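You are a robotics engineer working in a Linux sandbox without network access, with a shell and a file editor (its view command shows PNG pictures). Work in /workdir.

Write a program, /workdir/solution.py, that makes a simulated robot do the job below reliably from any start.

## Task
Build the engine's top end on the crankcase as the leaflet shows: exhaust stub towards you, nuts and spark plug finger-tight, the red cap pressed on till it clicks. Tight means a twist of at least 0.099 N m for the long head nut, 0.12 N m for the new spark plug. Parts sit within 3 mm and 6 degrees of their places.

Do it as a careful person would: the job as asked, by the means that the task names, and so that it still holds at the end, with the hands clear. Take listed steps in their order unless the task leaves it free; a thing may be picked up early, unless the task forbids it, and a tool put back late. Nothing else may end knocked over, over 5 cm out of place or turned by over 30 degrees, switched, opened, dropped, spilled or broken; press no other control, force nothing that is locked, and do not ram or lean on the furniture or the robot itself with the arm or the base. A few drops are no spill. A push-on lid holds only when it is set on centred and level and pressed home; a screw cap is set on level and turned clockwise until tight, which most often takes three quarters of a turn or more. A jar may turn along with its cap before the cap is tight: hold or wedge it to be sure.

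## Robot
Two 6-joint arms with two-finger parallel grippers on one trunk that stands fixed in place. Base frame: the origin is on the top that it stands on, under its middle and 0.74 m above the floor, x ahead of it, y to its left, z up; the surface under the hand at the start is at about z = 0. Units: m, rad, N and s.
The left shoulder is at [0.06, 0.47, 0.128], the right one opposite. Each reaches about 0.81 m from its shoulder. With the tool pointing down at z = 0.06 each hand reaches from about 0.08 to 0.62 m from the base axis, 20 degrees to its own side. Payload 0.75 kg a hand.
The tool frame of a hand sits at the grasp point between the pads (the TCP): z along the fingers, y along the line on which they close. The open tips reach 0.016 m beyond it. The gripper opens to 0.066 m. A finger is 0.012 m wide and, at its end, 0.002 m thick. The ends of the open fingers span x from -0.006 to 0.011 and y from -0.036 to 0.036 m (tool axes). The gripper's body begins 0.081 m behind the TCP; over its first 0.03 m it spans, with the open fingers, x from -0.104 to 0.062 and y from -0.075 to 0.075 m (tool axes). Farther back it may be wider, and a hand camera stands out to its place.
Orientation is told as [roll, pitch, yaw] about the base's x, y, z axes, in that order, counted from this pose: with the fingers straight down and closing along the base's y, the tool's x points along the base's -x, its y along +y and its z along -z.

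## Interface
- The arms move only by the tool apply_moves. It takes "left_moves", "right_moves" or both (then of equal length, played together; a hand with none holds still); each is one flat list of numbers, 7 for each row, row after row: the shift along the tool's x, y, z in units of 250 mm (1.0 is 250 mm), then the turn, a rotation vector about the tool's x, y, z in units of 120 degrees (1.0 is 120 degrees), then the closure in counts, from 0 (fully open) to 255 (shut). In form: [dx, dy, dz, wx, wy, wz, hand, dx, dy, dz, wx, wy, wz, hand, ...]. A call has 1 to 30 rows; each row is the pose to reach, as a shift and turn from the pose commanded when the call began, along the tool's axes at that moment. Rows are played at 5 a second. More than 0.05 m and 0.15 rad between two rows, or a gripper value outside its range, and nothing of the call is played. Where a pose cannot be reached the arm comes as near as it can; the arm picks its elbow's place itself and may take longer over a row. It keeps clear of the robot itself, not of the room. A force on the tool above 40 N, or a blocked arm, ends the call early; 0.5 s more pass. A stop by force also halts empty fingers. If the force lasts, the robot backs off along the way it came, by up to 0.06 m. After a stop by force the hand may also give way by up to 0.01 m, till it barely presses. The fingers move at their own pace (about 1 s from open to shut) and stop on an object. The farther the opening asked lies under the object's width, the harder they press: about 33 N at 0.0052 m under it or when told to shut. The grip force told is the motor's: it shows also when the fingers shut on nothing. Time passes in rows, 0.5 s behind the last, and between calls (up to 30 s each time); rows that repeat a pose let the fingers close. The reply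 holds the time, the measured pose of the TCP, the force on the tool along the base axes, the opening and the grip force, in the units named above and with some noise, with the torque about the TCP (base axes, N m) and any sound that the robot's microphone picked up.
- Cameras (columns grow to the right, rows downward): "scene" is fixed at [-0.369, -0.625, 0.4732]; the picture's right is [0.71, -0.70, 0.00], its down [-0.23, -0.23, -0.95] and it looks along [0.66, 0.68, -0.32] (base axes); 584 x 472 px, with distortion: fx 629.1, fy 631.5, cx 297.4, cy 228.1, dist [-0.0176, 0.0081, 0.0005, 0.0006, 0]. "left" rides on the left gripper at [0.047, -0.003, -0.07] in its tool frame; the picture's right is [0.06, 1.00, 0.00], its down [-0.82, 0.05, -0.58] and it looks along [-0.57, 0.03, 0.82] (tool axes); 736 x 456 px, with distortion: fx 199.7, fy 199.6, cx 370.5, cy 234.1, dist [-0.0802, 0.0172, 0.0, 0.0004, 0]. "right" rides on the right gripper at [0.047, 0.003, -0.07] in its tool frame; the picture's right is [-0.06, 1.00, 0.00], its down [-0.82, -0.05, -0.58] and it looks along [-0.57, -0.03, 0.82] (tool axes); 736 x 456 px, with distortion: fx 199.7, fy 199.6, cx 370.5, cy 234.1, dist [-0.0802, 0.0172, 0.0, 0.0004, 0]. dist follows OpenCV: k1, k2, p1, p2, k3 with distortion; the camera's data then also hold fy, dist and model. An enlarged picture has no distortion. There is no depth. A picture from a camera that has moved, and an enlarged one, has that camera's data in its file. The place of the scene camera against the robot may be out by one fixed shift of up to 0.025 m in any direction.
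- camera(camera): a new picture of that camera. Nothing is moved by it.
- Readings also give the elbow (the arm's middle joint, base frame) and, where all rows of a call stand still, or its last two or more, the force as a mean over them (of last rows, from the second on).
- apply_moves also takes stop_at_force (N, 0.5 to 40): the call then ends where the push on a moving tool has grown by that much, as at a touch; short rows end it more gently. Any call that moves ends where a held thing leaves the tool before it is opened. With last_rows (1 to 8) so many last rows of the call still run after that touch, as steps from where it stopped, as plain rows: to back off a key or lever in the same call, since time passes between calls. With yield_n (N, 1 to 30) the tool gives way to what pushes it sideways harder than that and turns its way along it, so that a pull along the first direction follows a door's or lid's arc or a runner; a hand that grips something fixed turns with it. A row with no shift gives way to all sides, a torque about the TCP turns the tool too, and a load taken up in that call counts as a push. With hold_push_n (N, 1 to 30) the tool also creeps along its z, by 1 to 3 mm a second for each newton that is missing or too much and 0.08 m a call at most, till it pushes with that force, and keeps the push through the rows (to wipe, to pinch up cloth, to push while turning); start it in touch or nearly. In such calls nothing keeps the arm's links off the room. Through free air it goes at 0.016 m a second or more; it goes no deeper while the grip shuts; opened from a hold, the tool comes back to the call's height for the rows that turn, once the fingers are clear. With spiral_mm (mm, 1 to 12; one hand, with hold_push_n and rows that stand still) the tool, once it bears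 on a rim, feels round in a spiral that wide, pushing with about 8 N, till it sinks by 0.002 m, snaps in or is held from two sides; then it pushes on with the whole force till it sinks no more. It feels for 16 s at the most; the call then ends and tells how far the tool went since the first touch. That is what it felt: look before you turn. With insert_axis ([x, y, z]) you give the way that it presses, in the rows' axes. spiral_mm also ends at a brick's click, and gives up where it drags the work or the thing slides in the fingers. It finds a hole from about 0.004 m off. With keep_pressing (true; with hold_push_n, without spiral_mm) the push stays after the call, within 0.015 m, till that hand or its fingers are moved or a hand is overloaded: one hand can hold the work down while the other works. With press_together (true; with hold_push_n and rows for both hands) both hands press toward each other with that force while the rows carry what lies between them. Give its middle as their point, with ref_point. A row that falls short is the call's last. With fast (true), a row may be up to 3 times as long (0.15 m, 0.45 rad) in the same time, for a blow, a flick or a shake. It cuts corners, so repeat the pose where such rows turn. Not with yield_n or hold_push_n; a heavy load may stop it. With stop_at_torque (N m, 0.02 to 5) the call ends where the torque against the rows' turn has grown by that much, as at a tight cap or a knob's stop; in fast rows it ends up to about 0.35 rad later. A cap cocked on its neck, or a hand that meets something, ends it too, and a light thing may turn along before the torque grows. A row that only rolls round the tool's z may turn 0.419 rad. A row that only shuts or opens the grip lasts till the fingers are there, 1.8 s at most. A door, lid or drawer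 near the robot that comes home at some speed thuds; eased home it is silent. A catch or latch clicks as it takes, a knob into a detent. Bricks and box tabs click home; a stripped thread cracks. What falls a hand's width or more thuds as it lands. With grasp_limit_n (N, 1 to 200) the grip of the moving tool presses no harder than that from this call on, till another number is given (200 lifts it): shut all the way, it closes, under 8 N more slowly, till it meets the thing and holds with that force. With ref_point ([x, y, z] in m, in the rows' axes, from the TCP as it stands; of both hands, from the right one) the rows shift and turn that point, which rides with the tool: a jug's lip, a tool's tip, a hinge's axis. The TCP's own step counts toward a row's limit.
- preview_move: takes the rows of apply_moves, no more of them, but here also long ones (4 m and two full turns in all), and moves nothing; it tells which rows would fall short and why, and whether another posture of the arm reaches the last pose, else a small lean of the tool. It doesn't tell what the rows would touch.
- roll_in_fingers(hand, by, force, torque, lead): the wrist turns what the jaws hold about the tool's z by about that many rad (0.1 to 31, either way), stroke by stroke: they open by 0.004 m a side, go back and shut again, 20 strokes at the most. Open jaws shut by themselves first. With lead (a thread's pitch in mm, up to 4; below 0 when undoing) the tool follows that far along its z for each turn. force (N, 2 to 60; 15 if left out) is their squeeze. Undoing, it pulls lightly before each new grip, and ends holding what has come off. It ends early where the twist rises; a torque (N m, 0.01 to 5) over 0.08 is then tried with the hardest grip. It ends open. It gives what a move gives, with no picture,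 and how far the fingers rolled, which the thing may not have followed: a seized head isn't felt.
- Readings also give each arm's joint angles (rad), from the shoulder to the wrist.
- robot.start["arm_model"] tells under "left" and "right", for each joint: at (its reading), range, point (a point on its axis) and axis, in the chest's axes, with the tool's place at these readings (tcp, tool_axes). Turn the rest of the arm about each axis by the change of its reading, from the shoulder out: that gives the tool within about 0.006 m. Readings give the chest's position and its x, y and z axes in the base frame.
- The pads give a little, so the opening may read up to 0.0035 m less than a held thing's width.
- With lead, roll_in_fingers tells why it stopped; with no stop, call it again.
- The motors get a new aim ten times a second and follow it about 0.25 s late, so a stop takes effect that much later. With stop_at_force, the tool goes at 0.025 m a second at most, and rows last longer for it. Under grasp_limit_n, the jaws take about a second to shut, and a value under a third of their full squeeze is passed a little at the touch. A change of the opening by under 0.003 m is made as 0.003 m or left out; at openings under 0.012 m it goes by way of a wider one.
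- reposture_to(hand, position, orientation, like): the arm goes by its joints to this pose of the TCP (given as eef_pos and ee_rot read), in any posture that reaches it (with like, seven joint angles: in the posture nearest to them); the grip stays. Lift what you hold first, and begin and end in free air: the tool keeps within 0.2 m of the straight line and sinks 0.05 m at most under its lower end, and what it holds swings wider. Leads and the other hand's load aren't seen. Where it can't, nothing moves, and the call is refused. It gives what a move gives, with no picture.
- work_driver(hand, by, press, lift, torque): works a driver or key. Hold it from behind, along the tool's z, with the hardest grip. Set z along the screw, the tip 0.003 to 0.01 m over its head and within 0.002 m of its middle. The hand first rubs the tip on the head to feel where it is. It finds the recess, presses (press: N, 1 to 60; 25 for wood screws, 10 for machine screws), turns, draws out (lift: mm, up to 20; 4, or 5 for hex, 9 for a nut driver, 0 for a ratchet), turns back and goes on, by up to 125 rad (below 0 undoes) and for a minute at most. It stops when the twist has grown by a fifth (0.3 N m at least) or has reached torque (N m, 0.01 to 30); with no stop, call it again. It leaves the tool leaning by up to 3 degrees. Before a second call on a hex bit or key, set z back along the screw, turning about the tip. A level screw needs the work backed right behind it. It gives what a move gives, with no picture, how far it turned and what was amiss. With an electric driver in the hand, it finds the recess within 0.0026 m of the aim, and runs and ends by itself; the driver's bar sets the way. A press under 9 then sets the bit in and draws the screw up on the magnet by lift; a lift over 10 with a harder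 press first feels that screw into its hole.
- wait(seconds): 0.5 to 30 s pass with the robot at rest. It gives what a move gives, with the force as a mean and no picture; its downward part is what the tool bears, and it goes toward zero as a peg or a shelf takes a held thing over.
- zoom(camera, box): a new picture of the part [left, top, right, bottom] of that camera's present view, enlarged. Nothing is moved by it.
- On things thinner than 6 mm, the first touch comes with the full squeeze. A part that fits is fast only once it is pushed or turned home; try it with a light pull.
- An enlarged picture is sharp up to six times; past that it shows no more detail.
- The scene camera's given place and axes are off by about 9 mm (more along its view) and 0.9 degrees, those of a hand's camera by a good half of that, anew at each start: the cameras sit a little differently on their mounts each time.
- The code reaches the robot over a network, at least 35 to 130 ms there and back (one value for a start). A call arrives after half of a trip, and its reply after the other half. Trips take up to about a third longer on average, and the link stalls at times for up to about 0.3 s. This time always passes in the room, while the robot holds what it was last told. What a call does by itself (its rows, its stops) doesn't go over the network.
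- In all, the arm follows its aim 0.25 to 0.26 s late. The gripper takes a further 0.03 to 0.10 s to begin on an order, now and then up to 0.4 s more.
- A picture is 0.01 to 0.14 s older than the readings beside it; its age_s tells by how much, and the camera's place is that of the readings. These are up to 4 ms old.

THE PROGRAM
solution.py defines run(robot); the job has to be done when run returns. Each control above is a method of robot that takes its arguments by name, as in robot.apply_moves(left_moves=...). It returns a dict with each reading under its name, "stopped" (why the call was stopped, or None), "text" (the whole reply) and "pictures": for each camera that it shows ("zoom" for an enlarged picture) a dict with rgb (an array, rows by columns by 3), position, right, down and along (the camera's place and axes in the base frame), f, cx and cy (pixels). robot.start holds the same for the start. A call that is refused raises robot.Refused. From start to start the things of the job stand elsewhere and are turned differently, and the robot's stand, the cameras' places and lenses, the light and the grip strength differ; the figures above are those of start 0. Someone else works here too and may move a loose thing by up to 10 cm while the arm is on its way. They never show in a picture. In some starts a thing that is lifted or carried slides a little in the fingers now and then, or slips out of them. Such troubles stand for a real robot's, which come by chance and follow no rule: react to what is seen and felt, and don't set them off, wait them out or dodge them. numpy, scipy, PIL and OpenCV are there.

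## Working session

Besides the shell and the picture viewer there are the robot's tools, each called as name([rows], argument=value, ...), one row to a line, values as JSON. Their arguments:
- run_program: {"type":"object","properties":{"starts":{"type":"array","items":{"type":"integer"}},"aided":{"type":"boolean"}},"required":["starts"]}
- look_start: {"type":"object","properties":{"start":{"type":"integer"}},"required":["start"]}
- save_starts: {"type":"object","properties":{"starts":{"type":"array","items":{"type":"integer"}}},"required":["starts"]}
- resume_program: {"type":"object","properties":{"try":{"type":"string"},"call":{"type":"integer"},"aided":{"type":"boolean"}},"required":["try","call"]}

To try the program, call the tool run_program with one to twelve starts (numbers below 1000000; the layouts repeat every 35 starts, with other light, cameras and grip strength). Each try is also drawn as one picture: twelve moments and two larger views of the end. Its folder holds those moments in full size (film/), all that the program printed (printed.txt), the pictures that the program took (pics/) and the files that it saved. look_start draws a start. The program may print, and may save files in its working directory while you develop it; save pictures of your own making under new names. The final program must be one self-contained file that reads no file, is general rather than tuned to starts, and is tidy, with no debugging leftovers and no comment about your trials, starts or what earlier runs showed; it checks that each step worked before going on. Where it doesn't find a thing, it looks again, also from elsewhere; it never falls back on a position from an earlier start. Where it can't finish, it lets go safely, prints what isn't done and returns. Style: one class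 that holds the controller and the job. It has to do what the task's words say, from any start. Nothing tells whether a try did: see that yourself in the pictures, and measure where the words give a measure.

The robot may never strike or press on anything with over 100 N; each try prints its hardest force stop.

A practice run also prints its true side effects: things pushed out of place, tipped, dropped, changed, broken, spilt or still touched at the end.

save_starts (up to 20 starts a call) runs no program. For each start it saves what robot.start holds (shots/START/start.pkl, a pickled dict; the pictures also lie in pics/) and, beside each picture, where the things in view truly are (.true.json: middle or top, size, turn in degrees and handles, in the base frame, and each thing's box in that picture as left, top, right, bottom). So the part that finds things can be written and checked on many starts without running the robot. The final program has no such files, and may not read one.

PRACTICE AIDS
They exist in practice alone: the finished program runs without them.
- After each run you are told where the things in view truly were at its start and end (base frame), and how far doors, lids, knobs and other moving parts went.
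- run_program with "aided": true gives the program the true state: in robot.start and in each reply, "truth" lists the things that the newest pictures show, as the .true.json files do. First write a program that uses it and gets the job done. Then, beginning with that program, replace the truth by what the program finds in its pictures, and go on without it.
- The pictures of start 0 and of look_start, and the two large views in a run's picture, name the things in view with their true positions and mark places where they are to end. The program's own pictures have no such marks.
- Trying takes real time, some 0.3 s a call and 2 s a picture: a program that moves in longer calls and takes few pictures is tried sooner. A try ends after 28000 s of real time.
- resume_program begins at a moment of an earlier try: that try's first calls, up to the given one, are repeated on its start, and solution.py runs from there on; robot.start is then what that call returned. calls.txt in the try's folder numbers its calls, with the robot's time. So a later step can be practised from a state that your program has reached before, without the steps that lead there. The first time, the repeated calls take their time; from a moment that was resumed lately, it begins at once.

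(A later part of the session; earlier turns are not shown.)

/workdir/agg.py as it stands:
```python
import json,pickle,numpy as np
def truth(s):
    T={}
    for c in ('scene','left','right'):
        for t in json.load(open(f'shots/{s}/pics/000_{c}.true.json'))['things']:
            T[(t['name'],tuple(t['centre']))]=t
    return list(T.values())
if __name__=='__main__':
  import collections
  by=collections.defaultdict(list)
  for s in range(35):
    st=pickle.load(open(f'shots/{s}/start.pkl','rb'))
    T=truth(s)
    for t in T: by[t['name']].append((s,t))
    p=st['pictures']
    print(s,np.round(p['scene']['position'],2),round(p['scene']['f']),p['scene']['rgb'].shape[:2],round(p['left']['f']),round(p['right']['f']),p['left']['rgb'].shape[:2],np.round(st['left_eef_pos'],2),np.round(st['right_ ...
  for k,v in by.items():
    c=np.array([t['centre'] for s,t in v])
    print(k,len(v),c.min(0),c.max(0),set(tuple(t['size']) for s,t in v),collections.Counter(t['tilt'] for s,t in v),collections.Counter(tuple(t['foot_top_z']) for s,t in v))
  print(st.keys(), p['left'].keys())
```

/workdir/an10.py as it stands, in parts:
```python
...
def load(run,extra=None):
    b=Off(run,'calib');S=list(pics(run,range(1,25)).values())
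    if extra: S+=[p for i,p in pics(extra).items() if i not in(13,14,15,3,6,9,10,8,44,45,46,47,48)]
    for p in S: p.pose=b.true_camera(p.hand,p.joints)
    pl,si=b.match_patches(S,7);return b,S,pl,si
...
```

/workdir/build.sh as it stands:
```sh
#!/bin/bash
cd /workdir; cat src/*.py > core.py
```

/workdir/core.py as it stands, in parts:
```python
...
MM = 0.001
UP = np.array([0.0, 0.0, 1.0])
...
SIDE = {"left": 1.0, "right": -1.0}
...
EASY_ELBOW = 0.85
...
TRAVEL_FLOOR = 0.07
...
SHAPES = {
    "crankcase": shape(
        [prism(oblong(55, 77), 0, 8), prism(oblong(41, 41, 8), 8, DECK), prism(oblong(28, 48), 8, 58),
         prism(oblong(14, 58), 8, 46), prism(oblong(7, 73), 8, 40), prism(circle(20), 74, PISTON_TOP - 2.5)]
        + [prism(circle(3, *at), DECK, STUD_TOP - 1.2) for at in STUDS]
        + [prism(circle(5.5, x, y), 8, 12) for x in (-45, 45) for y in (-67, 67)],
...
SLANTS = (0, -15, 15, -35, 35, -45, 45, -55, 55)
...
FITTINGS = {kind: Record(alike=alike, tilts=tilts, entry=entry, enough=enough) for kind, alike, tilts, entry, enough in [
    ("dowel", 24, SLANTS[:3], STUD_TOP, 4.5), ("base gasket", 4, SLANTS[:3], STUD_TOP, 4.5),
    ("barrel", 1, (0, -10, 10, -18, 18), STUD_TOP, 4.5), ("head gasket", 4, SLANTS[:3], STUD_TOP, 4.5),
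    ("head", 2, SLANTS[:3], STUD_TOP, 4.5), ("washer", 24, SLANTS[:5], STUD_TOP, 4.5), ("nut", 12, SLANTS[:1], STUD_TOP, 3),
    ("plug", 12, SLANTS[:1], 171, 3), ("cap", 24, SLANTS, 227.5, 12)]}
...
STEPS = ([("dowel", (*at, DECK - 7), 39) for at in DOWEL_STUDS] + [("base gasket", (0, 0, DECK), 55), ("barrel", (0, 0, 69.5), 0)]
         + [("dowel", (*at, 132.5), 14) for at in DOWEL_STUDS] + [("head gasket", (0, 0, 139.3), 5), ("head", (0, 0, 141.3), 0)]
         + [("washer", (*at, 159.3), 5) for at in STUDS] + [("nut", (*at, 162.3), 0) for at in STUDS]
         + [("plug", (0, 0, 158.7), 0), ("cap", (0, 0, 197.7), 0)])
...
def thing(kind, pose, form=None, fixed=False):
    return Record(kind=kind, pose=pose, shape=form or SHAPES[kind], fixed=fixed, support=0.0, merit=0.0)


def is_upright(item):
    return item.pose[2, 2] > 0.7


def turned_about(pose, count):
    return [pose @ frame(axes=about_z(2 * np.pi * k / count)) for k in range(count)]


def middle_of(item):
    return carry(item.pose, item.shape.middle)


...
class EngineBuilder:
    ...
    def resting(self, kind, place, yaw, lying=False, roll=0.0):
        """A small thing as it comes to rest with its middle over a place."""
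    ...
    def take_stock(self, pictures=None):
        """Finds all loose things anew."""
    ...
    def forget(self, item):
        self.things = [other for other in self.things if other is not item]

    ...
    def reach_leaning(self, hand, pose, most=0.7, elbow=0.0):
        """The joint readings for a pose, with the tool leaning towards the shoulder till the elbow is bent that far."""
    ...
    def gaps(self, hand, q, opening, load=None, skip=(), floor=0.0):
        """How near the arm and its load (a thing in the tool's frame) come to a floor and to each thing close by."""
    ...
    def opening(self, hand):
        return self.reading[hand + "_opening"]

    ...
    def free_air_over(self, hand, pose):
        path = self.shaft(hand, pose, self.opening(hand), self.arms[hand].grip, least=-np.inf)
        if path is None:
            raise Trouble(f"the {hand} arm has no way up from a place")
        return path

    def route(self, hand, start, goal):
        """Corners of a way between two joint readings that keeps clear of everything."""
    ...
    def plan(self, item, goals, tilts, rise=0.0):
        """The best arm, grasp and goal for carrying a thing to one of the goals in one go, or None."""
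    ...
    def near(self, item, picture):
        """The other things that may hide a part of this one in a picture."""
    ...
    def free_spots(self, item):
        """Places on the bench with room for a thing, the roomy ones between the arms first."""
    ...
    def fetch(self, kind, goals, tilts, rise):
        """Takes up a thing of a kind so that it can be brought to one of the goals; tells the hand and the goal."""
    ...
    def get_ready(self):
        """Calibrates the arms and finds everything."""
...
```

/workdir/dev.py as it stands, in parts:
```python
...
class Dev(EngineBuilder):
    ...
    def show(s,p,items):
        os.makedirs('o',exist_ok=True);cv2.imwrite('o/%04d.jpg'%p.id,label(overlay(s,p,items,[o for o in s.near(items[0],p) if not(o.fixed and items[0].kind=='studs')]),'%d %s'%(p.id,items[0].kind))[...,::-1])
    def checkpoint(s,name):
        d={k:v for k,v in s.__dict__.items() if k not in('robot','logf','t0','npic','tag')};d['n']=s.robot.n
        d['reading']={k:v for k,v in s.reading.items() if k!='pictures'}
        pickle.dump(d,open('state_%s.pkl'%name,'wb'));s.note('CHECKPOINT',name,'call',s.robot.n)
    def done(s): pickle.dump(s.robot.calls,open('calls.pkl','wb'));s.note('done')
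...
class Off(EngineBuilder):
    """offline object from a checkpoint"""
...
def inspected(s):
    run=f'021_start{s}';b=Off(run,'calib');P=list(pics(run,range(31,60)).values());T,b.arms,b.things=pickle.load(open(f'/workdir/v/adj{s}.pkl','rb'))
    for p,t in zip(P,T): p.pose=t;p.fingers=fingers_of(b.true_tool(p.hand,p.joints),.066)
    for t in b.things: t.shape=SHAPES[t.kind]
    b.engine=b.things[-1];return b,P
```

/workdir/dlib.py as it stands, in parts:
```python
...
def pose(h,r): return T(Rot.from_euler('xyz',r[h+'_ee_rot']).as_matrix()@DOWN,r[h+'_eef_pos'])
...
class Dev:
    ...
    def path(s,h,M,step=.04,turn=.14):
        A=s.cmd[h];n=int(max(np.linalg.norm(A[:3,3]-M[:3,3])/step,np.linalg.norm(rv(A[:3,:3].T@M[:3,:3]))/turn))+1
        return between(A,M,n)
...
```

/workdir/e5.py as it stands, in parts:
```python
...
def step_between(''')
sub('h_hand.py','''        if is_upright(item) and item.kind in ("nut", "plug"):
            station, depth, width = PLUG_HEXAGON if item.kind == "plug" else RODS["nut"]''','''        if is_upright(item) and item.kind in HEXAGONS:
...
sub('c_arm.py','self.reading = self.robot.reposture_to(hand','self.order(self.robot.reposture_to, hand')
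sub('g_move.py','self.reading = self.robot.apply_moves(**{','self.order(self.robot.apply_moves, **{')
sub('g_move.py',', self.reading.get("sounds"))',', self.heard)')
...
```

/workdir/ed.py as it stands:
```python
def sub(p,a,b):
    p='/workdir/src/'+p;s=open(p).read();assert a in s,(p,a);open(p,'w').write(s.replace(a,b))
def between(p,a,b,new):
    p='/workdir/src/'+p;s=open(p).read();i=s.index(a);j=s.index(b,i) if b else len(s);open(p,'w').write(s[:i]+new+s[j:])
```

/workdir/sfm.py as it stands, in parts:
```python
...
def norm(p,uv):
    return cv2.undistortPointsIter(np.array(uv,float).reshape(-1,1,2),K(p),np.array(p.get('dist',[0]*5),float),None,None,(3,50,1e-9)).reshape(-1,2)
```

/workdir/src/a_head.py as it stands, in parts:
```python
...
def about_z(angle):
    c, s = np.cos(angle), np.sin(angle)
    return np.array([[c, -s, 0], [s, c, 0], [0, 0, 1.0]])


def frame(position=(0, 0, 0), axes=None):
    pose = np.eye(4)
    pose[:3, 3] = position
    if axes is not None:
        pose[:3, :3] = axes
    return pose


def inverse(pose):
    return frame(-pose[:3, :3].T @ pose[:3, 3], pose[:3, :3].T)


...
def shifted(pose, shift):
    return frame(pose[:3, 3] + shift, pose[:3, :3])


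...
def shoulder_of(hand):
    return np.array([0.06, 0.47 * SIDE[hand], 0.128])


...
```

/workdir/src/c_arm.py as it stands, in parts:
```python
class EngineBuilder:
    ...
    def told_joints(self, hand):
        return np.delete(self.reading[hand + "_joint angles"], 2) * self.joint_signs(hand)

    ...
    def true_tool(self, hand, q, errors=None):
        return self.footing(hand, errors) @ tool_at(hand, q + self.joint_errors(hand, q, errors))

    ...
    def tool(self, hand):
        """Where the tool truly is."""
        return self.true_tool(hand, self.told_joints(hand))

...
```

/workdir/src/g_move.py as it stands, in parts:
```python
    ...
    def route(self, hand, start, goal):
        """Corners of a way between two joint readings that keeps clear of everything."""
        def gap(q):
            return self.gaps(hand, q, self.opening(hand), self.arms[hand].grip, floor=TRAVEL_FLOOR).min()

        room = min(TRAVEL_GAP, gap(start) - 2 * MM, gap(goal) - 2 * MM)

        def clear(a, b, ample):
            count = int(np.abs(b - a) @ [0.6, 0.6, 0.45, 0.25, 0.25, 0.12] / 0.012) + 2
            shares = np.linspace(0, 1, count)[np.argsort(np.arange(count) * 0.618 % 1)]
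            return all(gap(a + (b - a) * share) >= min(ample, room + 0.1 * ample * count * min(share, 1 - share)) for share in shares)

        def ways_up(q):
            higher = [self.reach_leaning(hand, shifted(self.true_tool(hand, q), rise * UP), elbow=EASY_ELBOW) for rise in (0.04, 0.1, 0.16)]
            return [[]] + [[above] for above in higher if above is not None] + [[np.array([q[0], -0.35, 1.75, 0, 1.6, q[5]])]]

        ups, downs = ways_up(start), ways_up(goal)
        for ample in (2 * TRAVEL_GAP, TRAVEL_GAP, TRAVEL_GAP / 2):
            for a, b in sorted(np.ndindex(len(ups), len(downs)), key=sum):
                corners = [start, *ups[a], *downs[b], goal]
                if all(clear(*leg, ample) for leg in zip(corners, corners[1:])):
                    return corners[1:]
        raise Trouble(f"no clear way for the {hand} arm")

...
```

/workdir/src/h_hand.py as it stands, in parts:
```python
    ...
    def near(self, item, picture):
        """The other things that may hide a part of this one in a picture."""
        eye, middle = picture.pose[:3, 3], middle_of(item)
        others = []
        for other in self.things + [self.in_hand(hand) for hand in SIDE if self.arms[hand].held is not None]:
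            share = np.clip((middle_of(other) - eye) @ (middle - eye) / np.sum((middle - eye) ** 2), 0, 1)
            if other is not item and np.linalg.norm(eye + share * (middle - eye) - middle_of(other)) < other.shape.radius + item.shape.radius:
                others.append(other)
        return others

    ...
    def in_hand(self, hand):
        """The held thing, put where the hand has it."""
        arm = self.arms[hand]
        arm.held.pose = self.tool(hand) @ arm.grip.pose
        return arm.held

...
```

```bash
cd /workdir; ls runs/024_start0/*.pkl runs/024_start14/*.pkl | tr '\n' ' '; cat > an45.py <<'EOF'
from dev import *
b=Off('024_start0','s11');C={c['n']:c for c in pickle.load(open('runs/027_start0/calls.pkl','rb'))}
for t in b.things:
    if t.kind in SHAPES: t.shape=SHAPES[t.kind]
b.reading=C[1020]['reply'];hand='right'
it=min([t for t in b.things if t.kind=='nut'],key=lambda t:np.linalg.norm(middle_of(t)[:2]-[.19,-.007]))
for a in b.arms.values(): a.held=a.grip=None
o=b.plan(it,turned_about(frame([.42,-.06,0]),24),SLANTS)
b.forget(it);b.arms[hand].grip=thing('nut',inverse(o.grasp.pose))
q=b.told_joints(hand);print(q.round(2),b.tool(hand)[:3,3])
g=lambda q:b.gaps(hand,q,b.opening(hand),b.arms[hand].grip,floor=TRAVEL_FLOOR)
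goal=b.free_air_over(hand,b.true_tool(hand,np.array([0.83,0.9,1.02,0.74,0.73,-1.17])))[-1];print(goal.round(2))
tk=lambda q:np.array([q[0],-.35,1.75,0,1.6,q[5]])
hi=lambda q,r:b.reach_leaning(hand, shifted(b.true_tool(hand, q), r * UP), elbow=EASY_ELBOW)
for nm,s,e in (('direct',q,goal),('up',q,hi(q,.04)),('up',q,hi(q,.1)),('up',q,hi(q,.16)),('tuck',q,tk(q)),('t2',tk(q),tk(goal)),('down',tk(goal),goal),('down',hi(goal,.1),goal),('hh',hi(q,.16),hi(goal,.16))):
    print(nm,e.round(2),[(round(g(s+(e-s)*k).min()*1e3),int(g(s+(e-s)*k).argmin())) for k in np.linspace(0,1,12)])
EOF
python an45.py
```

```text
runs/024_start0/calls.pkl runs/024_start0/state_ready.pkl runs/024_start0/state_s0.pkl runs/024_start0/state_s1.pkl runs/024_start0/state_s10.pkl runs/024_start0/state_s11.pkl runs/024_start0/state_s12.pkl runs/024_start0/state_s2.pkl runs/024_start0/state_s3.pkl runs/024_start0/state_s4.pkl runs/024_start0/state_s5.pkl runs/024_start0/state_s6.pkl runs/024_start0/state_s7.pkl runs/024_start0/state_s8.pkl runs/024_start0/state_s9.pkl runs/024_start14/calls.pkl runs/024_start14/state_ready.pkl runs/024_start14/state_s0.pkl runs/024_start14/state_s1.pkl runs/024_start14/state_s2.pkl runs/024_start14/state_s3.pkl runs/024_start14/state_s4.pkl runs/024_start14/state_s5.pkl runs/024_start14/state_s6.pkl plan nut right 6.84 384 [ 1.42  0.32  2.15 -1.88  0.23  2.14] [0.58 0.76 1.29 0.82 1.16 1.28]
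[ 1.44  0.09  2.08 -0.88  0.34 -2.01] [ 0.1815 -0.0216  0.1125]
[ 0.83  0.81  0.92  0.63  0.87 -1.  ]
direct [ 0.83  0.81  0.92  0.63  0.87 -1.  ] [(15, 3), (-3, 4), (-7, 5), (-22, 5), (-25, 5), (-26, 6), (-24, 5), (-25, 5), (-22, 5), (-23, 8), (-4, 6), (17, 0)]
up [ 1.44  0.02  2.01 -0.68  0.44 -2.23] [(15, 3), (16, 3), (16, 3), (17, 3), (17, 3), (18, 3), (19, 3), (20, 3), (21, 3), (22, 3), (23, 3), (24, 3)]
up [ 1.44 -0.05  1.88 -0.51  0.61 -2.43] [(15, 3), (16, 3), (17, 3), (19, 3), (20, 3), (20, 3), (24, 3), (32, 3), (35, 1), (35, 1), (35, 1), (34, 1)]
up [ 1.44 -0.08  1.71 -0.42  0.79 -2.55] [(15, 3), (15, 3), (17, 3), (18, 3), (28, 3), (37, 4), (38, 1), (38, 1), (37, 1), (36, 1), (35, 1), (34, 1)]
tuck [ 1.44 -0.35  1.75  0.    1.6  -2.01] [(15, 3), (10, 3), (10, 3), (20, 3), (34, 3), (62, 2), (68, 1), (72, 1), (77, 1), (82, 1), (91, 1), (102, 1)]
t2 [ 0.83 -0.35  1.75  0.    1.6  -1.  ] [(102, 1), (112, 1), (125, 1), (136, 1), (132, 1), (129, 1), (135, 1), (142, 1), (155, 1), (167, 1), (184, 1), (184, 0)]
down [ 0.83  0.81  0.92  0.63  0.87 -1.  ] [(184, 0), (181, 0), (175, 0), (167, 0), (157, 0), (41, 3), (26, 4), (26, 4), (26, 4), (28, 3), (6, 6), (17, 0)]
down [ 0.83  0.81  0.92  0.63  0.87 -1.  ] [(117, 0), (49, 3), (41, 3), (33, 3), (26, 4), (23, 4), (24, 4), (20, 4), (19, 5), (19, 5), (20, 6), (17, 0)]
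hh [ 0.82  0.61  0.87  0.69  0.85 -1.04] [(34, 1), (50, 1), (58, 1), (52, 1), (60, 1), (83, 1), (110, 1), (145, 1), (172, 0), (173, 0), (175, 0), (160, 2)]
```

```bash
cd /workdir; python - <<'EOF'
from ed import *
# near must not move the held thing
sub('h_hand.py','''        for other in self.things + [self.in_hand(hand) for hand in SIDE if self.arms[hand].held is not None]:''',
'''        loads = [self.in_hand(hand) for hand, arm in self.arms.items() if arm.held is not None and arm.held is not item]
        for other in self.things + loads:''')
between('g_move.py','        def ways_up(q):','        ups, downs','''        def ways_up(q):
            higher = [self.reach_leaning(hand, shifted(self.true_tool(hand, q), rise * UP), elbow=EASY_ELBOW) for rise in (0.04, 0.1, 0.16)]
            higher = [above for above in higher if above is not None] + [np.array([q[0], -0.35, 1.75, 0, 1.6, q[5]])]
            return [higher[:count] for count in range(len(higher) + 1)] + [higher[-1:]]

''')
sub('g_move.py','corners = [start, *ups[a], *downs[b], goal]','corners = [start, *ups[a], *downs[b][::-1], goal]')
EOF
./build.sh; cat > an46.py <<'EOF'
from dev import *
import agg
b=Off('024_start14','s11')
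for t in agg.truth(14):
    if 'nut' in t['name'] or t['tilt']: print(t['name'],t['centre'],t['yaw'])
for t in b.things: print(t.kind,middle_of(t).round(3),round(np.degrees(np.arctan2(t.pose[1,0],t.pose[0,0]))),round(np.degrees(np.arctan2(t.pose[1,2],t.pose[0,2]))),is_upright(t))
EOF
python an46.py; ls runs/024_start14/*.pkl | tr '\n' ' '
```

```text
runs/024_start14/calls.pkl runs/024_start14/state_ready.pkl runs/024_start14/state_s0.pkl runs/024_start14/state_s1.pkl runs/024_start14/state_s2.pkl runs/024_start14/state_s3.pkl runs/024_start14/state_s4.pkl runs/024_start14/state_s5.pkl runs/024_start14/state_s6.pkl Traceback (most recent call last):
  File "/workdir/an46.py", line 3, in <module>
    b=Off('024_start14','s11')
  File "/workdir/dev.py", line 54, in __init__
    s.__dict__.update(pickle.load(open(f'/workdir/runs/{run}/state_{name}.pkl','rb')))
                                  ~~~~^^^^^^^^^^^^^^^^^^^^^^^^^^^^^^^^^^^^^^^^^^^^^^
FileNotFoundError: [Errno 2] No such file or directory: '/workdir/runs/024_start14/state_s11.pkl'
```

```bash
cd /workdir; sed -i "s/'s11'/'s6'/" an46.py; python an46.py; python - <<'EOF'
import sys; sys.path.insert(0,'/workdir')
import agg,collections
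for s in range(35):
    T=agg.truth(s); c=collections.Counter(t['name'].split()[-1] for t in T); print(s,c['nut'],c['dowel'],c['plug'],c['cap'],c['crankcase'],end=' | ')
EOF
```

```text
hollow dowel [0.18, 0.086, 0.005] 72.0
long head nut [0.26, -0.341, 0.007] 94.0
long head nut [0.147, 0.053, 0.007] 131.0
long head nut [0.361, -0.326, 0.007] -89.0
long head nut [0.108, -0.318, 0.007] 64.0
mast [0.   0.   0.45] 0 0 True
arm base [0.06  0.47  0.085] 0 0 True
arm base [ 0.06  -0.47   0.085] 0 0 True
leaflet [ 0.558 -0.02   0.13 ] -3 0 True
crankcase [0.246 0.022 0.086] 0 0 True
board [ 0.29  -0.176  0.013] 0 0 True
head [0.353 0.056 0.014] 18 0 True
holder [0.414 0.332 0.007] 6 0 True
holder [0.128 0.287 0.007] 176 0 True
foreign [ 0.221 -0.419  0.015] 0 0 True
foreign [ 0.318 -0.432  0.015] 0 0 True
foreign [ 0.526 -0.447  0.1  ] 0 0 True
cap [ 0.118 -0.01   0.01 ] -103 167 False
plug [ 0.199 -0.301  0.012] 76 -14 False
washer [ 0.259 -0.11   0.02 ] 0 0 True
washer [ 0.259 -0.198  0.02 ] 0 0 True
washer [ 0.259 -0.154  0.02 ] 0 0 True
washer [ 0.259 -0.242  0.02 ] 0 0 True
nut [0.148 0.055 0.006] 136 46 False
nut [ 0.11  -0.316  0.006] -110 160 False
nut [ 0.362 -0.324  0.006] -85 -175 False
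nut [ 0.261 -0.336  0.007] 103 13 False
dowel [0.218 0.05  0.068] 165 0 True
dowel [ 0.275 -0.006  0.068] 150 0 True
base gasket [0.246 0.022 0.069] -180 0 True
barrel [0.231 0.022 0.105] 0 0 True
dowel [0.218 0.05  0.14 ] 90 0 True
dowel [ 0.275 -0.006  0.14 ] -180 0 True
head gasket [0.246 0.022 0.141] 90 0 True
0 4 3 1 0 0 | 1 4 4 0 0 0 | 2 4 3 1 0 0 | 3 4 4 0 0 0 | 4 4 2 1 1 0 | 5 4 4 0 0 0 | 6 4 4 0 0 0 | 7 4 4 0 0 0 | 8 4 4 0 0 0 | 9 4 3 1 0 0 | 10 4 4 0 0 0 | 11 4 2 1 1 0 | 12 4 1 1 1 0 | 13 4 4 0 0 0 | 14 4 4 0 0 0 | 15 4 4 0 0 0 | 16 4 4 0 0 0 | 17 4 4 0 0 0 | 18 4 4 0 0 0 | 19 4 4 0 0 0 | 20 4 4 0 0 0 | 21 4 4 0 0 0 | 22 4 4 0 0 0 | 23 4 4 0 0 0 | 24 4 4 0 0 0 | 25 4 4 0 0 0 | 26 4 4 0 0 0 | 27 4 4 0 0 0 | 28 4 3 1 0 0 | 29 4 4 0 0 0 | 30 4 4 0 0 0 | 31 4 4 0 0 0 | 32 4 4 0 0 0 | 33 4 4 0 0 0 | 34 4 4 0 0 0 | 
```

```bash
cd /workdir; cat > off.py <<'EOF'
"""offline planning world from the true layouts"""
from dev import *
import agg
class Sim(Off):
    verbose=False
    def __init__(s,layout):
        super().__init__('024_start14','s6');s.tried=[];s.log=[]
        for a in s.arms.values(): a.held=a.grip=None;a.errors=a.errors*0
        T=agg.truth(layout);W=[t['centre'] for t in T if 'washer' in t['name']]
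        ex,ey=W[0][0]-.013,max(w[1] for w in W)+.132
        if len(W)<4: print('few washers',layout)
        s.things=[thing("mast", frame(), fixed=True)]+[thing("arm base", frame(shoulder_of(hand) * [1, 1, 0]), fixed=True) for hand in SIDE]
        s.engine=thing('crankcase',frame([ex,ey,0]),fixed=True)
        s.things+=[thing('leaflet',frame([ex+.312,ey-.04,0]),fixed=True),s.engine,thing('board',frame([ex+.043,ey-.198,0]))]
        for t in T:
            n=t['name'];c=t['centre'];y=np.radians(t['yaw']+90)
            if 'gasket' in n: s.things+=[thing(('base' if 'base' in n else 'head')+' gasket',frame([*c[:2],.015],about_z(y))),thing('holder',frame([*c[:2],0],about_z(y+np.pi/2)))]
            elif 'barrel' in n: s.things.append(thing('barrel',frame([*c[:2],0],about_z(y))@frame([.015,0,0])))
            elif 'cylinder head' in n: s.things.append(thing('head',frame([*c[:2],0],about_z(y))))
            elif 'washer' in n and 'thick' in n: s.things.append(thing('washer',frame([*c[:2],.019])))
            else:
                for k,nm in (('dowel','hollow dowel'),('nut','long head nut'),('plug','new spark plug'),('cap','red plug cap')):
                    if n==nm: s.things.append(s.resting(k,c[:2],y,t['tilt']>45,np.pi/2))
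    def note(s,*a):
        if s.verbose: print(*a)
    def opening(s,hand): return s.gap
    def locate(s,kind): return s.target
    def pick(s,item,o):
        item.pose=o.start;a=s.arms[o.hand];s.gap=o.grasp.width;s.forget(item)
        a.held,a.grip=item,thing(item.kind,inverse(o.grasp.pose));s.log.append((o.hand[0],round(o.cost,1)))
        try: s.route(o.hand,s.free_air_over(o.hand,o.start@o.grasp.pose)[-1],s.free_air_over(o.hand,o.goal@o.grasp.pose)[-1])
        except Trouble as e: s.log.append(str(e))
    def set_down(s,hand,goal):
        a=s.arms[hand];a.held.pose=goal;s.things.append(a.held);a.held=a.grip=None
    def seat(s,k,item=None):
        kind,seat,clear=STEPS[k]
        if item is None: item=next((t for t in s.things if t.kind==kind and not t.fixed),None)
        if item is not None: s.forget(item)
        s.things.append(thing(kind,s.engine.pose@frame(np.array(seat)*MM),fixed=True))
    def attempt(s,k,item):
        kind,seat,clear=STEPS[k];f=FITTINGS[kind];s.log=[];s.target=item;h=(seat[2]+clear)*MM;pose=item.pose
        goals=turned_about(s.engine.pose@frame([seat[0]*MM,seat[1]*MM,h]),f.alike)
        try:
            hand,_=s.fetch(kind,goals,f.tilts,f.entry*MM+3*MM-h)
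            s.arms[hand].held=s.arms[hand].grip=None;s.things.append(item)
        except Trouble as e: s.log.append('FAIL '+str(e))
        item.pose=pose;s.tried=[]
        return s.log
EOF
cat > an47.py <<'EOF'
from off import *
import sys
for L in range(int(sys.argv[1]),35,2):
    b=Sim(L);t0=time.time();out=[]
    for k in range(16):
        kind=STEPS[k][0];it=next((t for t in b.things if t.kind==kind and not t.fixed),None)
        if it is not None:
            log=b.attempt(k,it)
            if any(isinstance(l,str) or l[1]>12 for l in log): out.append((k,kind,middle_of(it)[:2].round(3),log))
        b.seat(k,it)
    print(L,b.engine.pose[:2,3].round(3),round(time.time()-t0),out,flush=True)
EOF
(python an47.py 0 > v/o0.txt 2>&1 &  python an47.py 1 > v/o1.txt 2>&1; wait); cat v/o0.txt v/o1.txt | cut -c1-400
```

```text
0 [ 0.295 -0.03 ] 18 []
2 [ 0.32  -0.038] 37 [(7, 'head', array([0.184, 0.169]), ['FAIL no arm gets at the head']), (14, 'nut', array([0.406, 0.019]), [('l', 5.0), ('r', 3.9), ('r', 3.9), ('r', 3.9), 'FAIL the nut could not be brought within reach'])]
4 [0.238 0.078] 21 [(12, 'nut', array([0.119, 0.036]), ['FAIL no arm gets at the nut']), (15, 'nut', array([0.184, 0.064]), ['FAIL no arm gets at the nut'])]
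6 [ 0.311 -0.021] 24 [(12, 'nut', array([ 0.574, -0.226]), ['FAIL no arm gets at the nut'])]
8 [0.245 0.02 ] 35 [(4, 'dowel', array([ 0.511, -0.178]), ['FAIL no arm gets at the dowel']), (14, 'nut', array([ 0.4 , -0.24]), ['FAIL no arm gets at the nut']), (15, 'nut', array([ 0.396, -0.029]), [('r', 4.7), ('r', 4.4), ('r', 4.4), ('r', 4.4), 'FAIL the nut could not be brought within reach'])]
10 [0.295 0.02 ] 22 [(14, 'nut', array([0.363, 0.022]), ['FAIL no arm gets at the nut'])]
12 [ 0.245 -0.03 ] 27 [(0, 'dowel', array([ 0.102, -0.02 ]), [('l', 2.4), 'no clear way for the left arm']), (15, 'nut', array([ 0.447, -0.258]), ['FAIL no arm gets at the nut'])]
14 [0.245 0.02 ] 17 [(13, 'nut', array([0.147, 0.053]), ['FAIL no arm gets at the nut'])]
16 [0.295 0.07 ] 41 [(15, 'nut', array([0.415, 0.063]), [('l', 4.5), ('r', 4.0), ('r', 3.9), ('r', 3.9), 'FAIL the nut could not be brought within reach'])]
18 [0.295 0.07 ] 18 [(13, 'nut', array([0.147, 0.031]), ['FAIL no arm gets at the nut'])]
20 [ 0.303 -0.065] 15 []
22 [0.245 0.02 ] 17 [(12, 'nut', array([0.068, 0.05 ]), ['FAIL no arm gets at the nut']), (15, 'nut', array([0.155, 0.049]), ['FAIL no arm gets at the nut'])]
24 [ 0.295 -0.03 ] 23 [(12, 'nut', array([0.288, 0.063]), ['FAIL no arm gets at the nut'])]
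26 [0.295 0.17 ] 16 [(12, 'nut', array([ 0.354, -0.124]), ['FAIL no arm gets at the nut'])]
28 [0.245 0.02 ] 19 [(4, 'dowel', array([ 0.474, -0.232]), ['FAIL no arm gets at the dowel']), (12, 'nut', array([0.159, 0.014]), ['FAIL no arm gets at the nut'])]
30 [0.28  0.001] 19 [(1, 'dowel', array([ 0.514, -0.201]), ['FAIL no arm gets at the dowel'])]
32 [0.245 0.02 ] 14 [(14, 'nut', array([0.196, 0.113]), ['FAIL no arm gets at the nut'])]
34 [ 0.288 -0.036] 34 [(14, 'nut', array([0.414, 0.016]), [('l', 5.3), ('r', 4.1), ('r', 4.1), ('r', 4.1), 'FAIL the nut could not be brought within reach'])]
1 [0.292 0.08 ] 12 [(7, 'head', array([0.106, 0.041]), ['FAIL no arm gets at the head']), (15, 'nut', array([ 0.571, -0.106]), ['FAIL no arm gets at the nut'])]
3 [0.295 0.02 ] 28 [(13, 'nut', array([0.432, 0.042]), [('l', 4.7), ('l', 4.0), ('l', 4.0), ('l', 4.0), 'FAIL the nut could not be brought within reach']), (15, 'nut', array([ 0.55 , -0.154]), ['FAIL no arm gets at the nut'])]
5 [ 0.295 -0.03 ] 14 [(15, 'nut', array([ 0.539, -0.242]), ['FAIL no arm gets at the nut'])]
7 [0.245 0.02 ] 16 [(12, 'nut', array([ 0.318, -0.274]), ['FAIL no arm gets at the nut'])]
9 [ 0.295 -0.03 ] 23 [(14, 'nut', array([ 0.225, -0.01 ]), ['FAIL no arm gets at the nut'])]
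11 [ 0.297 -0.028] 15 [(14, 'nut', array([0.316, 0.043]), ['FAIL no arm gets at the nut'])]
13 [ 0.311 -0.019] 39 []
15 [ 0.216 -0.089] 23 [(4, 'dowel', array([ 0.46 , -0.003]), ['FAIL no arm gets at the dowel']), (12, 'nut', array([ 0.198, -0.086]), ['FAIL no arm gets at the nut']), (14, 'nut', array([ 0.486, -0.177]), ['FAIL no arm gets at the nut'])]
17 [ 0.295 -0.03 ] 22 []
19 [ 0.251 -0.023] 24 [(0, 'dowel', array([0.275, 0.034]), ['FAIL no arm gets at the dowel']), (1, 'dowel', array([ 0.484, -0.006]), ['FAIL no arm gets at the dowel']), (12, 'nut', array([ 0.562, -0.244]), ['FAIL no arm gets at the nut']), (15, 'nut', array([ 0.14 , -0.022]), ['FAIL no arm gets at the nut'])]
21 [0.245 0.02 ] 17 [(12, 'nut', array([ 0.388, -0.08 ]), ['FAIL no arm gets at the nut'])]
23 [0.295 0.07 ] 13 [(15, 'nut', array([ 0.599, -0.145]), ['FAIL no arm gets at the nut'])]
25 [0.245 0.12 ] 17 [(14, 'nut', array([ 0.447, -0.121]), ['FAIL no arm gets at the nut'])]
27 [0.327 0.056] 19 [(13, 'nut', array([ 0.093, -0.014]), ['FAIL no arm gets at the nut'])]
29 [0.295 0.07 ] 50 [(12, 'nut', array([ 0.45, -0.17]), ['FAIL no arm gets at the nut']), (14, 'nut', array([0.444, 0.044]), [('l', 5.2), ('l', 4.0), ('l', 4.0), ('l', 4.0), 'FAIL the nut could not be brought within reach']), (15, 'nut', array([0.198, 0.   ]), [('r', 4.4), ('r', 3.9), ('r', 3.9), ('r', 3.9), 'FAIL the nut could not be brought within reach'])]
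31 [ 0.312 -0.035] 17 [(14, 'nut', array([ 0.409, -0.038]), [('r', 12.5), ('r', 6.4)])]
33 [ 0.251 -0.018] 38 [(12, 'nut', array([0.128, 0.044]), ['FAIL no arm gets at the nut']), (13, 'nut', array([ 0.027, -0.206]), [('r', 4.3), ('r', 4.1), ('r', 4.1), ('r', 4.1), 'FAIL the nut could not be brought within reach'])]
```

```bash
cd /workdir; python - <<'EOF'
import agg,json
for s in (1,2,4,6,11,13,15,19,20,27,30,31,33,34):
    print(s,[(t['name'][:5],*t['centre'],t['yaw']) for t in agg.truth(s) if 'washer' in t['name']])
d=json.load(open('shots/2/pics/000_scene.true.json'));print({k:(v if k!='things' else len(v)) for k,v in d.items()})
EOF
```

```text
1 [('thick', 0.305, -0.052, 0.021, -87.0), ('thick', 0.308, -0.096, 0.021, -87.0), ('thick', 0.31, -0.14, 0.021, -87.0), ('thick', 0.313, -0.184, 0.021, -87.0)]
2 [('thick', 0.333, -0.17, 0.021, -80.0), ('thick', 0.341, -0.213, 0.021, -80.0), ('thick', 0.349, -0.256, 0.021, -80.0), ('thick', 0.357, -0.3, 0.021, -80.0)]
4 [('thick', 0.251, -0.054, 0.021, -89.0), ('thick', 0.251, -0.098, 0.021, -89.0), ('thick', 0.252, -0.142, 0.021, -89.0), ('thick', 0.253, -0.186, 0.021, -89.0)]
6 [('thick', 0.324, -0.153, 0.021, -92.0), ('thick', 0.322, -0.197, 0.021, -92.0), ('thick', 0.321, -0.241, 0.021, -92.0), ('thick', 0.319, -0.285, 0.021, -92.0)]
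11 [('thick', 0.31, -0.16, 0.021, -89.0), ('thick', 0.31, -0.204, 0.021, -89.0), ('thick', 0.311, -0.248, 0.021, -89.0), ('thick', 0.312, -0.292, 0.021, -89.0)]
13 [('thick', 0.324, -0.151, 0.021, -81.0), ('thick', 0.331, -0.195, 0.021, -81.0), ('thick', 0.338, -0.238, 0.021, -81.0), ('thick', 0.345, -0.282, 0.021, -81.0)]
15 [('thick', 0.229, -0.221, 0.021, -89.0), ('thick', 0.229, -0.265, 0.021, -89.0), ('thick', 0.23, -0.309, 0.021, -89.0), ('thick', 0.231, -0.353, 0.021, -89.0)]
19 [('thick', 0.264, -0.155, 0.021, -90.0), ('thick', 0.264, -0.199, 0.021, -90.0), ('thick', 0.264, -0.243, 0.021, -90.0), ('thick', 0.264, -0.287, 0.021, -90.0)]
20 [('thick', 0.316, -0.197, 0.021, -91.0), ('thick', 0.316, -0.241, 0.021, -91.0), ('thick', 0.315, -0.285, 0.021, -91.0), ('thick', 0.314, -0.329, 0.021, -91.0)]
27 [('thick', 0.34, -0.076, 0.021, -89.0), ('thick', 0.341, -0.12, 0.021, -89.0), ('thick', 0.342, -0.164, 0.021, -89.0), ('thick', 0.343, -0.208, 0.021, -89.0)]
30 [('thick', 0.293, -0.131, 0.021, -91.0), ('thick', 0.293, -0.175, 0.021, -91.0), ('thick', 0.292, -0.219, 0.021, -91.0), ('thick', 0.291, -0.263, 0.021, -91.0)]
31 [('thick', 0.325, -0.167, 0.021, -89.0), ('thick', 0.326, -0.211, 0.021, -89.0), ('thick', 0.327, -0.255, 0.021, -89.0), ('thick', 0.328, -0.299, 0.021, -89.0)]
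33 [('thick', 0.264, -0.15, 0.021, -86.0), ('thick', 0.266, -0.194, 0.021, -86.0), ('thick', 0.269, -0.238, 0.021, -86.0), ('thick', 0.272, -0.282, 0.021, -86.0)]
34 [('thick', 0.301, -0.168, 0.021, -92.0), ('thick', 0.3, -0.212, 0.021, -92.0), ('thick', 0.298, -0.256, 0.021, -92.0), ('thick', 0.297, -0.3, 0.021, -92.0)]
{'time_s': 0.0, 'things': 16}
```

```bash
cd /workdir; cat > an48.py <<'EOF'
from dev import *
import sys
for s in map(int,sys.argv[1:]):
    b,P=inspected(s);b.note=lambda *a:None
    for a in b.arms.values(): a.held=a.grip=None
    for t in b.things: t.fixed=True
    b.take_stock(P)
    pickle.dump(b.things,open(f'v/world{s}.pkl','wb'))
    print(s,[(t.kind,*middle_of(t)[:2].round(3),round(np.degrees(np.arctan2(t.pose[1,0],t.pose[0,0])))) for t in b.things if t.kind in('leaflet','crankcase')],flush=True)
EOF
(python an48.py 1 2 4 5 8 12 > v/o0.txt 2>&1 &  python an48.py 14 22 23 26 29 33 > v/o1.txt 2>&1; wait); cat v/o0.txt v/o1.txt | cut -c1-400
python - <<'EOF'
s=open('/workdir/off.py').read()
a=s.index("        T=agg.truth(layout)");z=s.index("    def note")
s=s[:a]+'''        s.things=pickle.load(open(f'/workdir/v/world{layout}.pkl','rb'))
        for t in s.things:
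            if t.kind in SHAPES: t.shape=SHAPES[t.kind]
        s.engine=[t for t in s.things if t.kind=='crankcase'][0]
'''+s[z:]
open('/workdir/off.py','w').write(s)
EOF
cat > an47.py <<'EOF'
from off import *
import sys
for L in sorted(int(f[7:-4]) for f in glob.glob('v/world*.pkl'))[int(sys.argv[1])::2]:
    b=Sim(L);t0=time.time();out=[]
    for k in range(18):
        kind=STEPS[k][0];it=next((t for t in b.things if t.kind==kind and not t.fixed),None)
        if it is not None:
            log=b.attempt(k,it)
            if any(isinstance(l,str) or l[1]>12 for l in log): out.append((k,kind,*middle_of(it)[:2].round(3),log))
        else: out.append((k,kind,'none'))
        b.seat(k,it)
    print(L,b.engine.pose[:2,3].round(3),round(time.time()-t0),out,flush=True)
EOF
(python an47.py 0 > v/o0.txt 2>&1 &  python an47.py 1 > v/o1.txt 2>&1; wait); cat v/o0.txt v/o1.txt | cut -c1-600
```

```text
1 [('leaflet', 0.568, 0.194, 0), ('crankcase', 0.297, 0.071, 0)]
2 [('leaflet', 0.62, -0.002, 0), ('crankcase', 0.308, -0.03, 0)]
4 [('leaflet', 0.614, 0.096, 0), ('crankcase', 0.296, 0.073, 1)]
5 [('leaflet', 0.626, 0.016, -2), ('crankcase', 0.299, -0.032, -1)]
8 [('leaflet', 0.582, 0.078, -1), ('crankcase', 0.25, 0.022, 1)]
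12 [('leaflet', 0.566, -0.008, 0), ('crankcase', 0.247, -0.03, 0)]
14 [('leaflet', 0.558, -0.02, -3), ('crankcase', 0.246, 0.022, 0)]
22 [('leaflet', 0.578, 0.064, 0), ('crankcase', 0.247, 0.016, 0)]
23 [('leaflet', 0.612, 0.106, 0), ('crankcase', 0.293, 0.068, 0)]
26 [('leaflet', 0.63, 0.228, 0), ('crankcase', 0.295, 0.172, 0)]
29 [('leaflet', 0.616, 0.104, 4), ('crankcase', 0.294, 0.075, 1)]
33 [('leaflet', 0.57, 0.04, 0), ('crankcase', 0.251, 0.021, 0)]
1 [0.297 0.071] 18 [(15, 'nut', 0.575, -0.104, ['FAIL no arm gets at the nut'])]
4 [0.296 0.073] 28 []
8 [0.25  0.022] 29 [(5, 'dowel', 0.401, -0.248, ['FAIL no arm gets at the dowel']), (16, 'plug', 0.184, -0.009, ['FAIL no arm gets at the plug'])]
14 [0.246 0.022] 22 [(5, 'dowel', 0.181, 0.087, ['FAIL no arm gets at the dowel']), (12, 'nut', 0.148, 0.055, ['FAIL no arm gets at the nut']), (17, 'cap', 0.118, -0.01, ['FAIL no arm gets at the cap'])]
23 [0.293 0.068] 35 [(14, 'nut', 0.595, -0.149, ['FAIL no arm gets at the nut']), (17, 'cap', 0.407, 0.026, [('l', 4.9), ('r', 2.5), ('r', 2.5), ('r', 2.5), 'FAIL the cap could not be brought within reach'])]
29 [0.294 0.075] 32 []
2 [ 0.308 -0.03 ] 48 [(14, 'nut', 0.16, 0.023, [('l', 4.6), ('l', 3.9), ('l', 3.9), ('l', 3.9), 'FAIL the nut could not be brought within reach']), (17, 'cap', 0.367, -0.133, [('r', 3.5), ('r', 2.5), ('r', 2.5), ('r', 2.5), 'FAIL the cap could not be brought within reach'])]
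5 [ 0.299 -0.032] 32 [(17, 'cap', 0.108, -0.163, [('r', 2.5), ('r', 2.6), ('r', 2.6), ('r', 2.6), 'FAIL the cap could not be brought within reach'])]
12 [ 0.247 -0.03 ] 55 [(16, 'plug', 0.174, -0.115, [('r', 2.3), ('r', 1.5), ('r', 1.5), ('r', 1.5), 'FAIL the plug could not be brought within reach']), (17, 'cap', 0.367, -0.059, [('r', 2.8), ('r', 2.7), ('r', 2.7), ('r', 2.7), 'FAIL the cap could not be brought within reach'])]
22 [0.247 0.016] 19 [(13, 'nut', 0.157, 0.046, ['FAIL no arm gets at the nut']), (15, 'nut', 0.07, 0.047, ['FAIL no arm gets at the nut'])]
26 [0.295 0.172] 37 [(1, 'dowel', 0.341, -0.481, ['FAIL no arm gets at the dowel']), (16, 'plug', 0.405, 0.093, [('l', 2.2), ('r', 1.5), ('r', 1.5), ('r', 1.5), 'FAIL the plug could not be brought within reach']), (17, 'cap', 0.091, 0.074, [('l', 7.7), ('l', 2.5), ('l', 2.5), ('l', 2.5), 'FAIL the cap could not be brought within reach'])]
33 [0.251 0.021] 36 [(15, 'nut', 0.134, 0.045, ['FAIL no arm gets at the nut'])]
```

```bash
cd /workdir; cat > an49.py <<'EOF'
from off import *
for L,K in ((5,17),(12,16),(26,16),(23,17)):
    b=Sim(L)
    for k in range(K): b.seat(k)
    it=next(t for t in b.things if t.kind==STEPS[K][0] and not t.fixed)
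    print(L,it.kind,middle_of(it),it.pose[:3,2],[t.kind for t in b.things if not t.fixed])
    b.verbose=True
    sp=b.free_spots(it);print(np.round(sp,2).tolist())
    kind,seat,clear=STEPS[K];f=FITTINGS[kind];h=(seat[2]+clear)*MM
    goals=turned_about(b.engine.pose@frame([seat[0]*MM,seat[1]*MM,h]),f.alike)
    for spot in sp[:3]:
        first=b.plan(it,turned_about(frame([*spot,0],goals[0][:3,:3]),24),SLANTS)
        print('first',first is not None,'second',b.plan(thing(kind,frame([*spot,0])),goals,f.tilts,f.entry*MM+3*MM-h) is not None)
EOF
python an49.py | cut -c1-220
```

```text
5 cap [ 0.1079 -0.1628  0.0103] [-0.2202 -0.9755  0.0009] ['board', 'holder', 'holder', 'foreign', 'foreign', 'cap']
[[0.44, 0.0], [0.14, 0.0], [0.14, -0.06], [0.14, 0.06], [0.44, 0.06], [0.44, -0.06], [0.08, -0.12], [0.14, -0.12], [0.08, 0.12], [0.14, 0.12], [0.2, 0.12], [0.4, 0.12]]
plan cap left 1.7 504 [-0.75  0.72  1.26 -0.61  0.82  1.17] [-1.14  0.28  1.31  0.06  0.95 -0.1 ]
first False second True
plan cap right 1.18 504 [ 1.31  0.45  1.61  0.28  0.96 -1.19] [ 1.08  0.31  1.16 -0.01  1.41  0.04]
first False second True
plan cap right 1.17 504 [ 1.49  0.31  1.85 -0.31  0.91  1.42] [ 1.08  0.31  1.16 -0.01  1.41  0.04]
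first False second True
12 plug [ 0.174  -0.1147  0.012 ] [0.8168 0.5607 0.1362] ['board', 'holder', 'holder', 'foreign', 'foreign', 'foreign', 'cap', 'plug']
[[0.1, 0.12], [0.36, 0.12], [0.38, 0.04], [0.1, -0.12], [0.16, 0.14], [0.22, 0.14], [0.28, 0.14], [0.12, 0.0], [0.08, -0.18], [0.08, 0.18], [0.12, 0.06], [0.12, -0.06]]
plan plug left 7.45 24 [-1.46  0.17  2.03  0.    0.94 -1.46] [-1.21  0.74  0.54  0.    1.86 -0.17]
first False second True
plan plug left 7.42 24 [-0.86  0.47  1.54  0.    1.12  0.19] [-1.21  0.74  0.54  0.    1.86 -0.17]
first False second True
plan plug left 7.63 24 [-0.93  0.73  1.09  0.    1.32 -0.93] [-1.21  0.74  0.54  0.    1.86 -0.17]
first False second True
26 plug [0.4051 0.0935 0.0107] [-0.9729  0.2311 -0.0042] ['board', 'holder', 'holder', 'foreign', 'foreign', 'foreign', 'foreign', 'cap', 'plug']
[[0.14, -0.06], [0.14, 0.0], [0.1, -0.12], [0.08, -0.18], [0.14, -0.18], [0.44, 0.16], [0.08, 0.2], [0.16, -0.12], [0.14, 0.22], [0.08, -0.24], [0.14, -0.24], [0.44, 0.22]]
plan plug left 1.57 36 [-1.42  0.73  1.09  0.    1.32 -0.37] [-0.9   0.07  1.59  0.    1.48  0.14]
first False second True
plan plug left 1.39 36 [-1.4   0.52  1.46  0.    1.16 -1.4 ] [-0.9   0.07  1.59  0.    1.48  0.14]
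first False second True
first False second False
23 cap [0.4071 0.0256 0.0094] [-0.9896  0.1436 -0.0059] ['board', 'holder', 'holder', 'foreign', 'foreign', 'cap']
[[0.14, 0.0], [0.14, -0.06], [0.14, 0.06], [0.44, 0.04], [0.08, -0.12], [0.14, -0.12], [0.08, 0.12], [0.14, 0.12], [0.44, 0.1], [0.08, -0.18], [0.14, -0.18], [0.08, 0.18]]
plan cap left 1.06 480 [-1.4   0.53  1.45  0.    1.15 -0.87] [-1.04  0.38  1.03  0.    1.73 -2.09]
first False second True
plan cap left 0.98 552 [-1.46  0.58  1.41  0.13  0.92 -0.48] [-1.05  0.18  1.34 -0.    1.35  0.  ]
first False second True
plan cap left 1.09 480 [-1.38  0.35  1.77  0.    1.03  2.28] [-1.04  0.38  1.03  0.    1.73 -2.09]
first False second True
```

```bash
cd /workdir
cat > solution.py <<'EOF'
import sys; sys.path.insert(0,'/workdir')
from dev import *
def run(robot):
    b=Dev(robot)
    try: b.get_ready(); b.checkpoint('ready')
    except Exception: b.note(traceback.format_exc()); print('CRASH')
    b.done()
EOF
```

```text
(no output)
```

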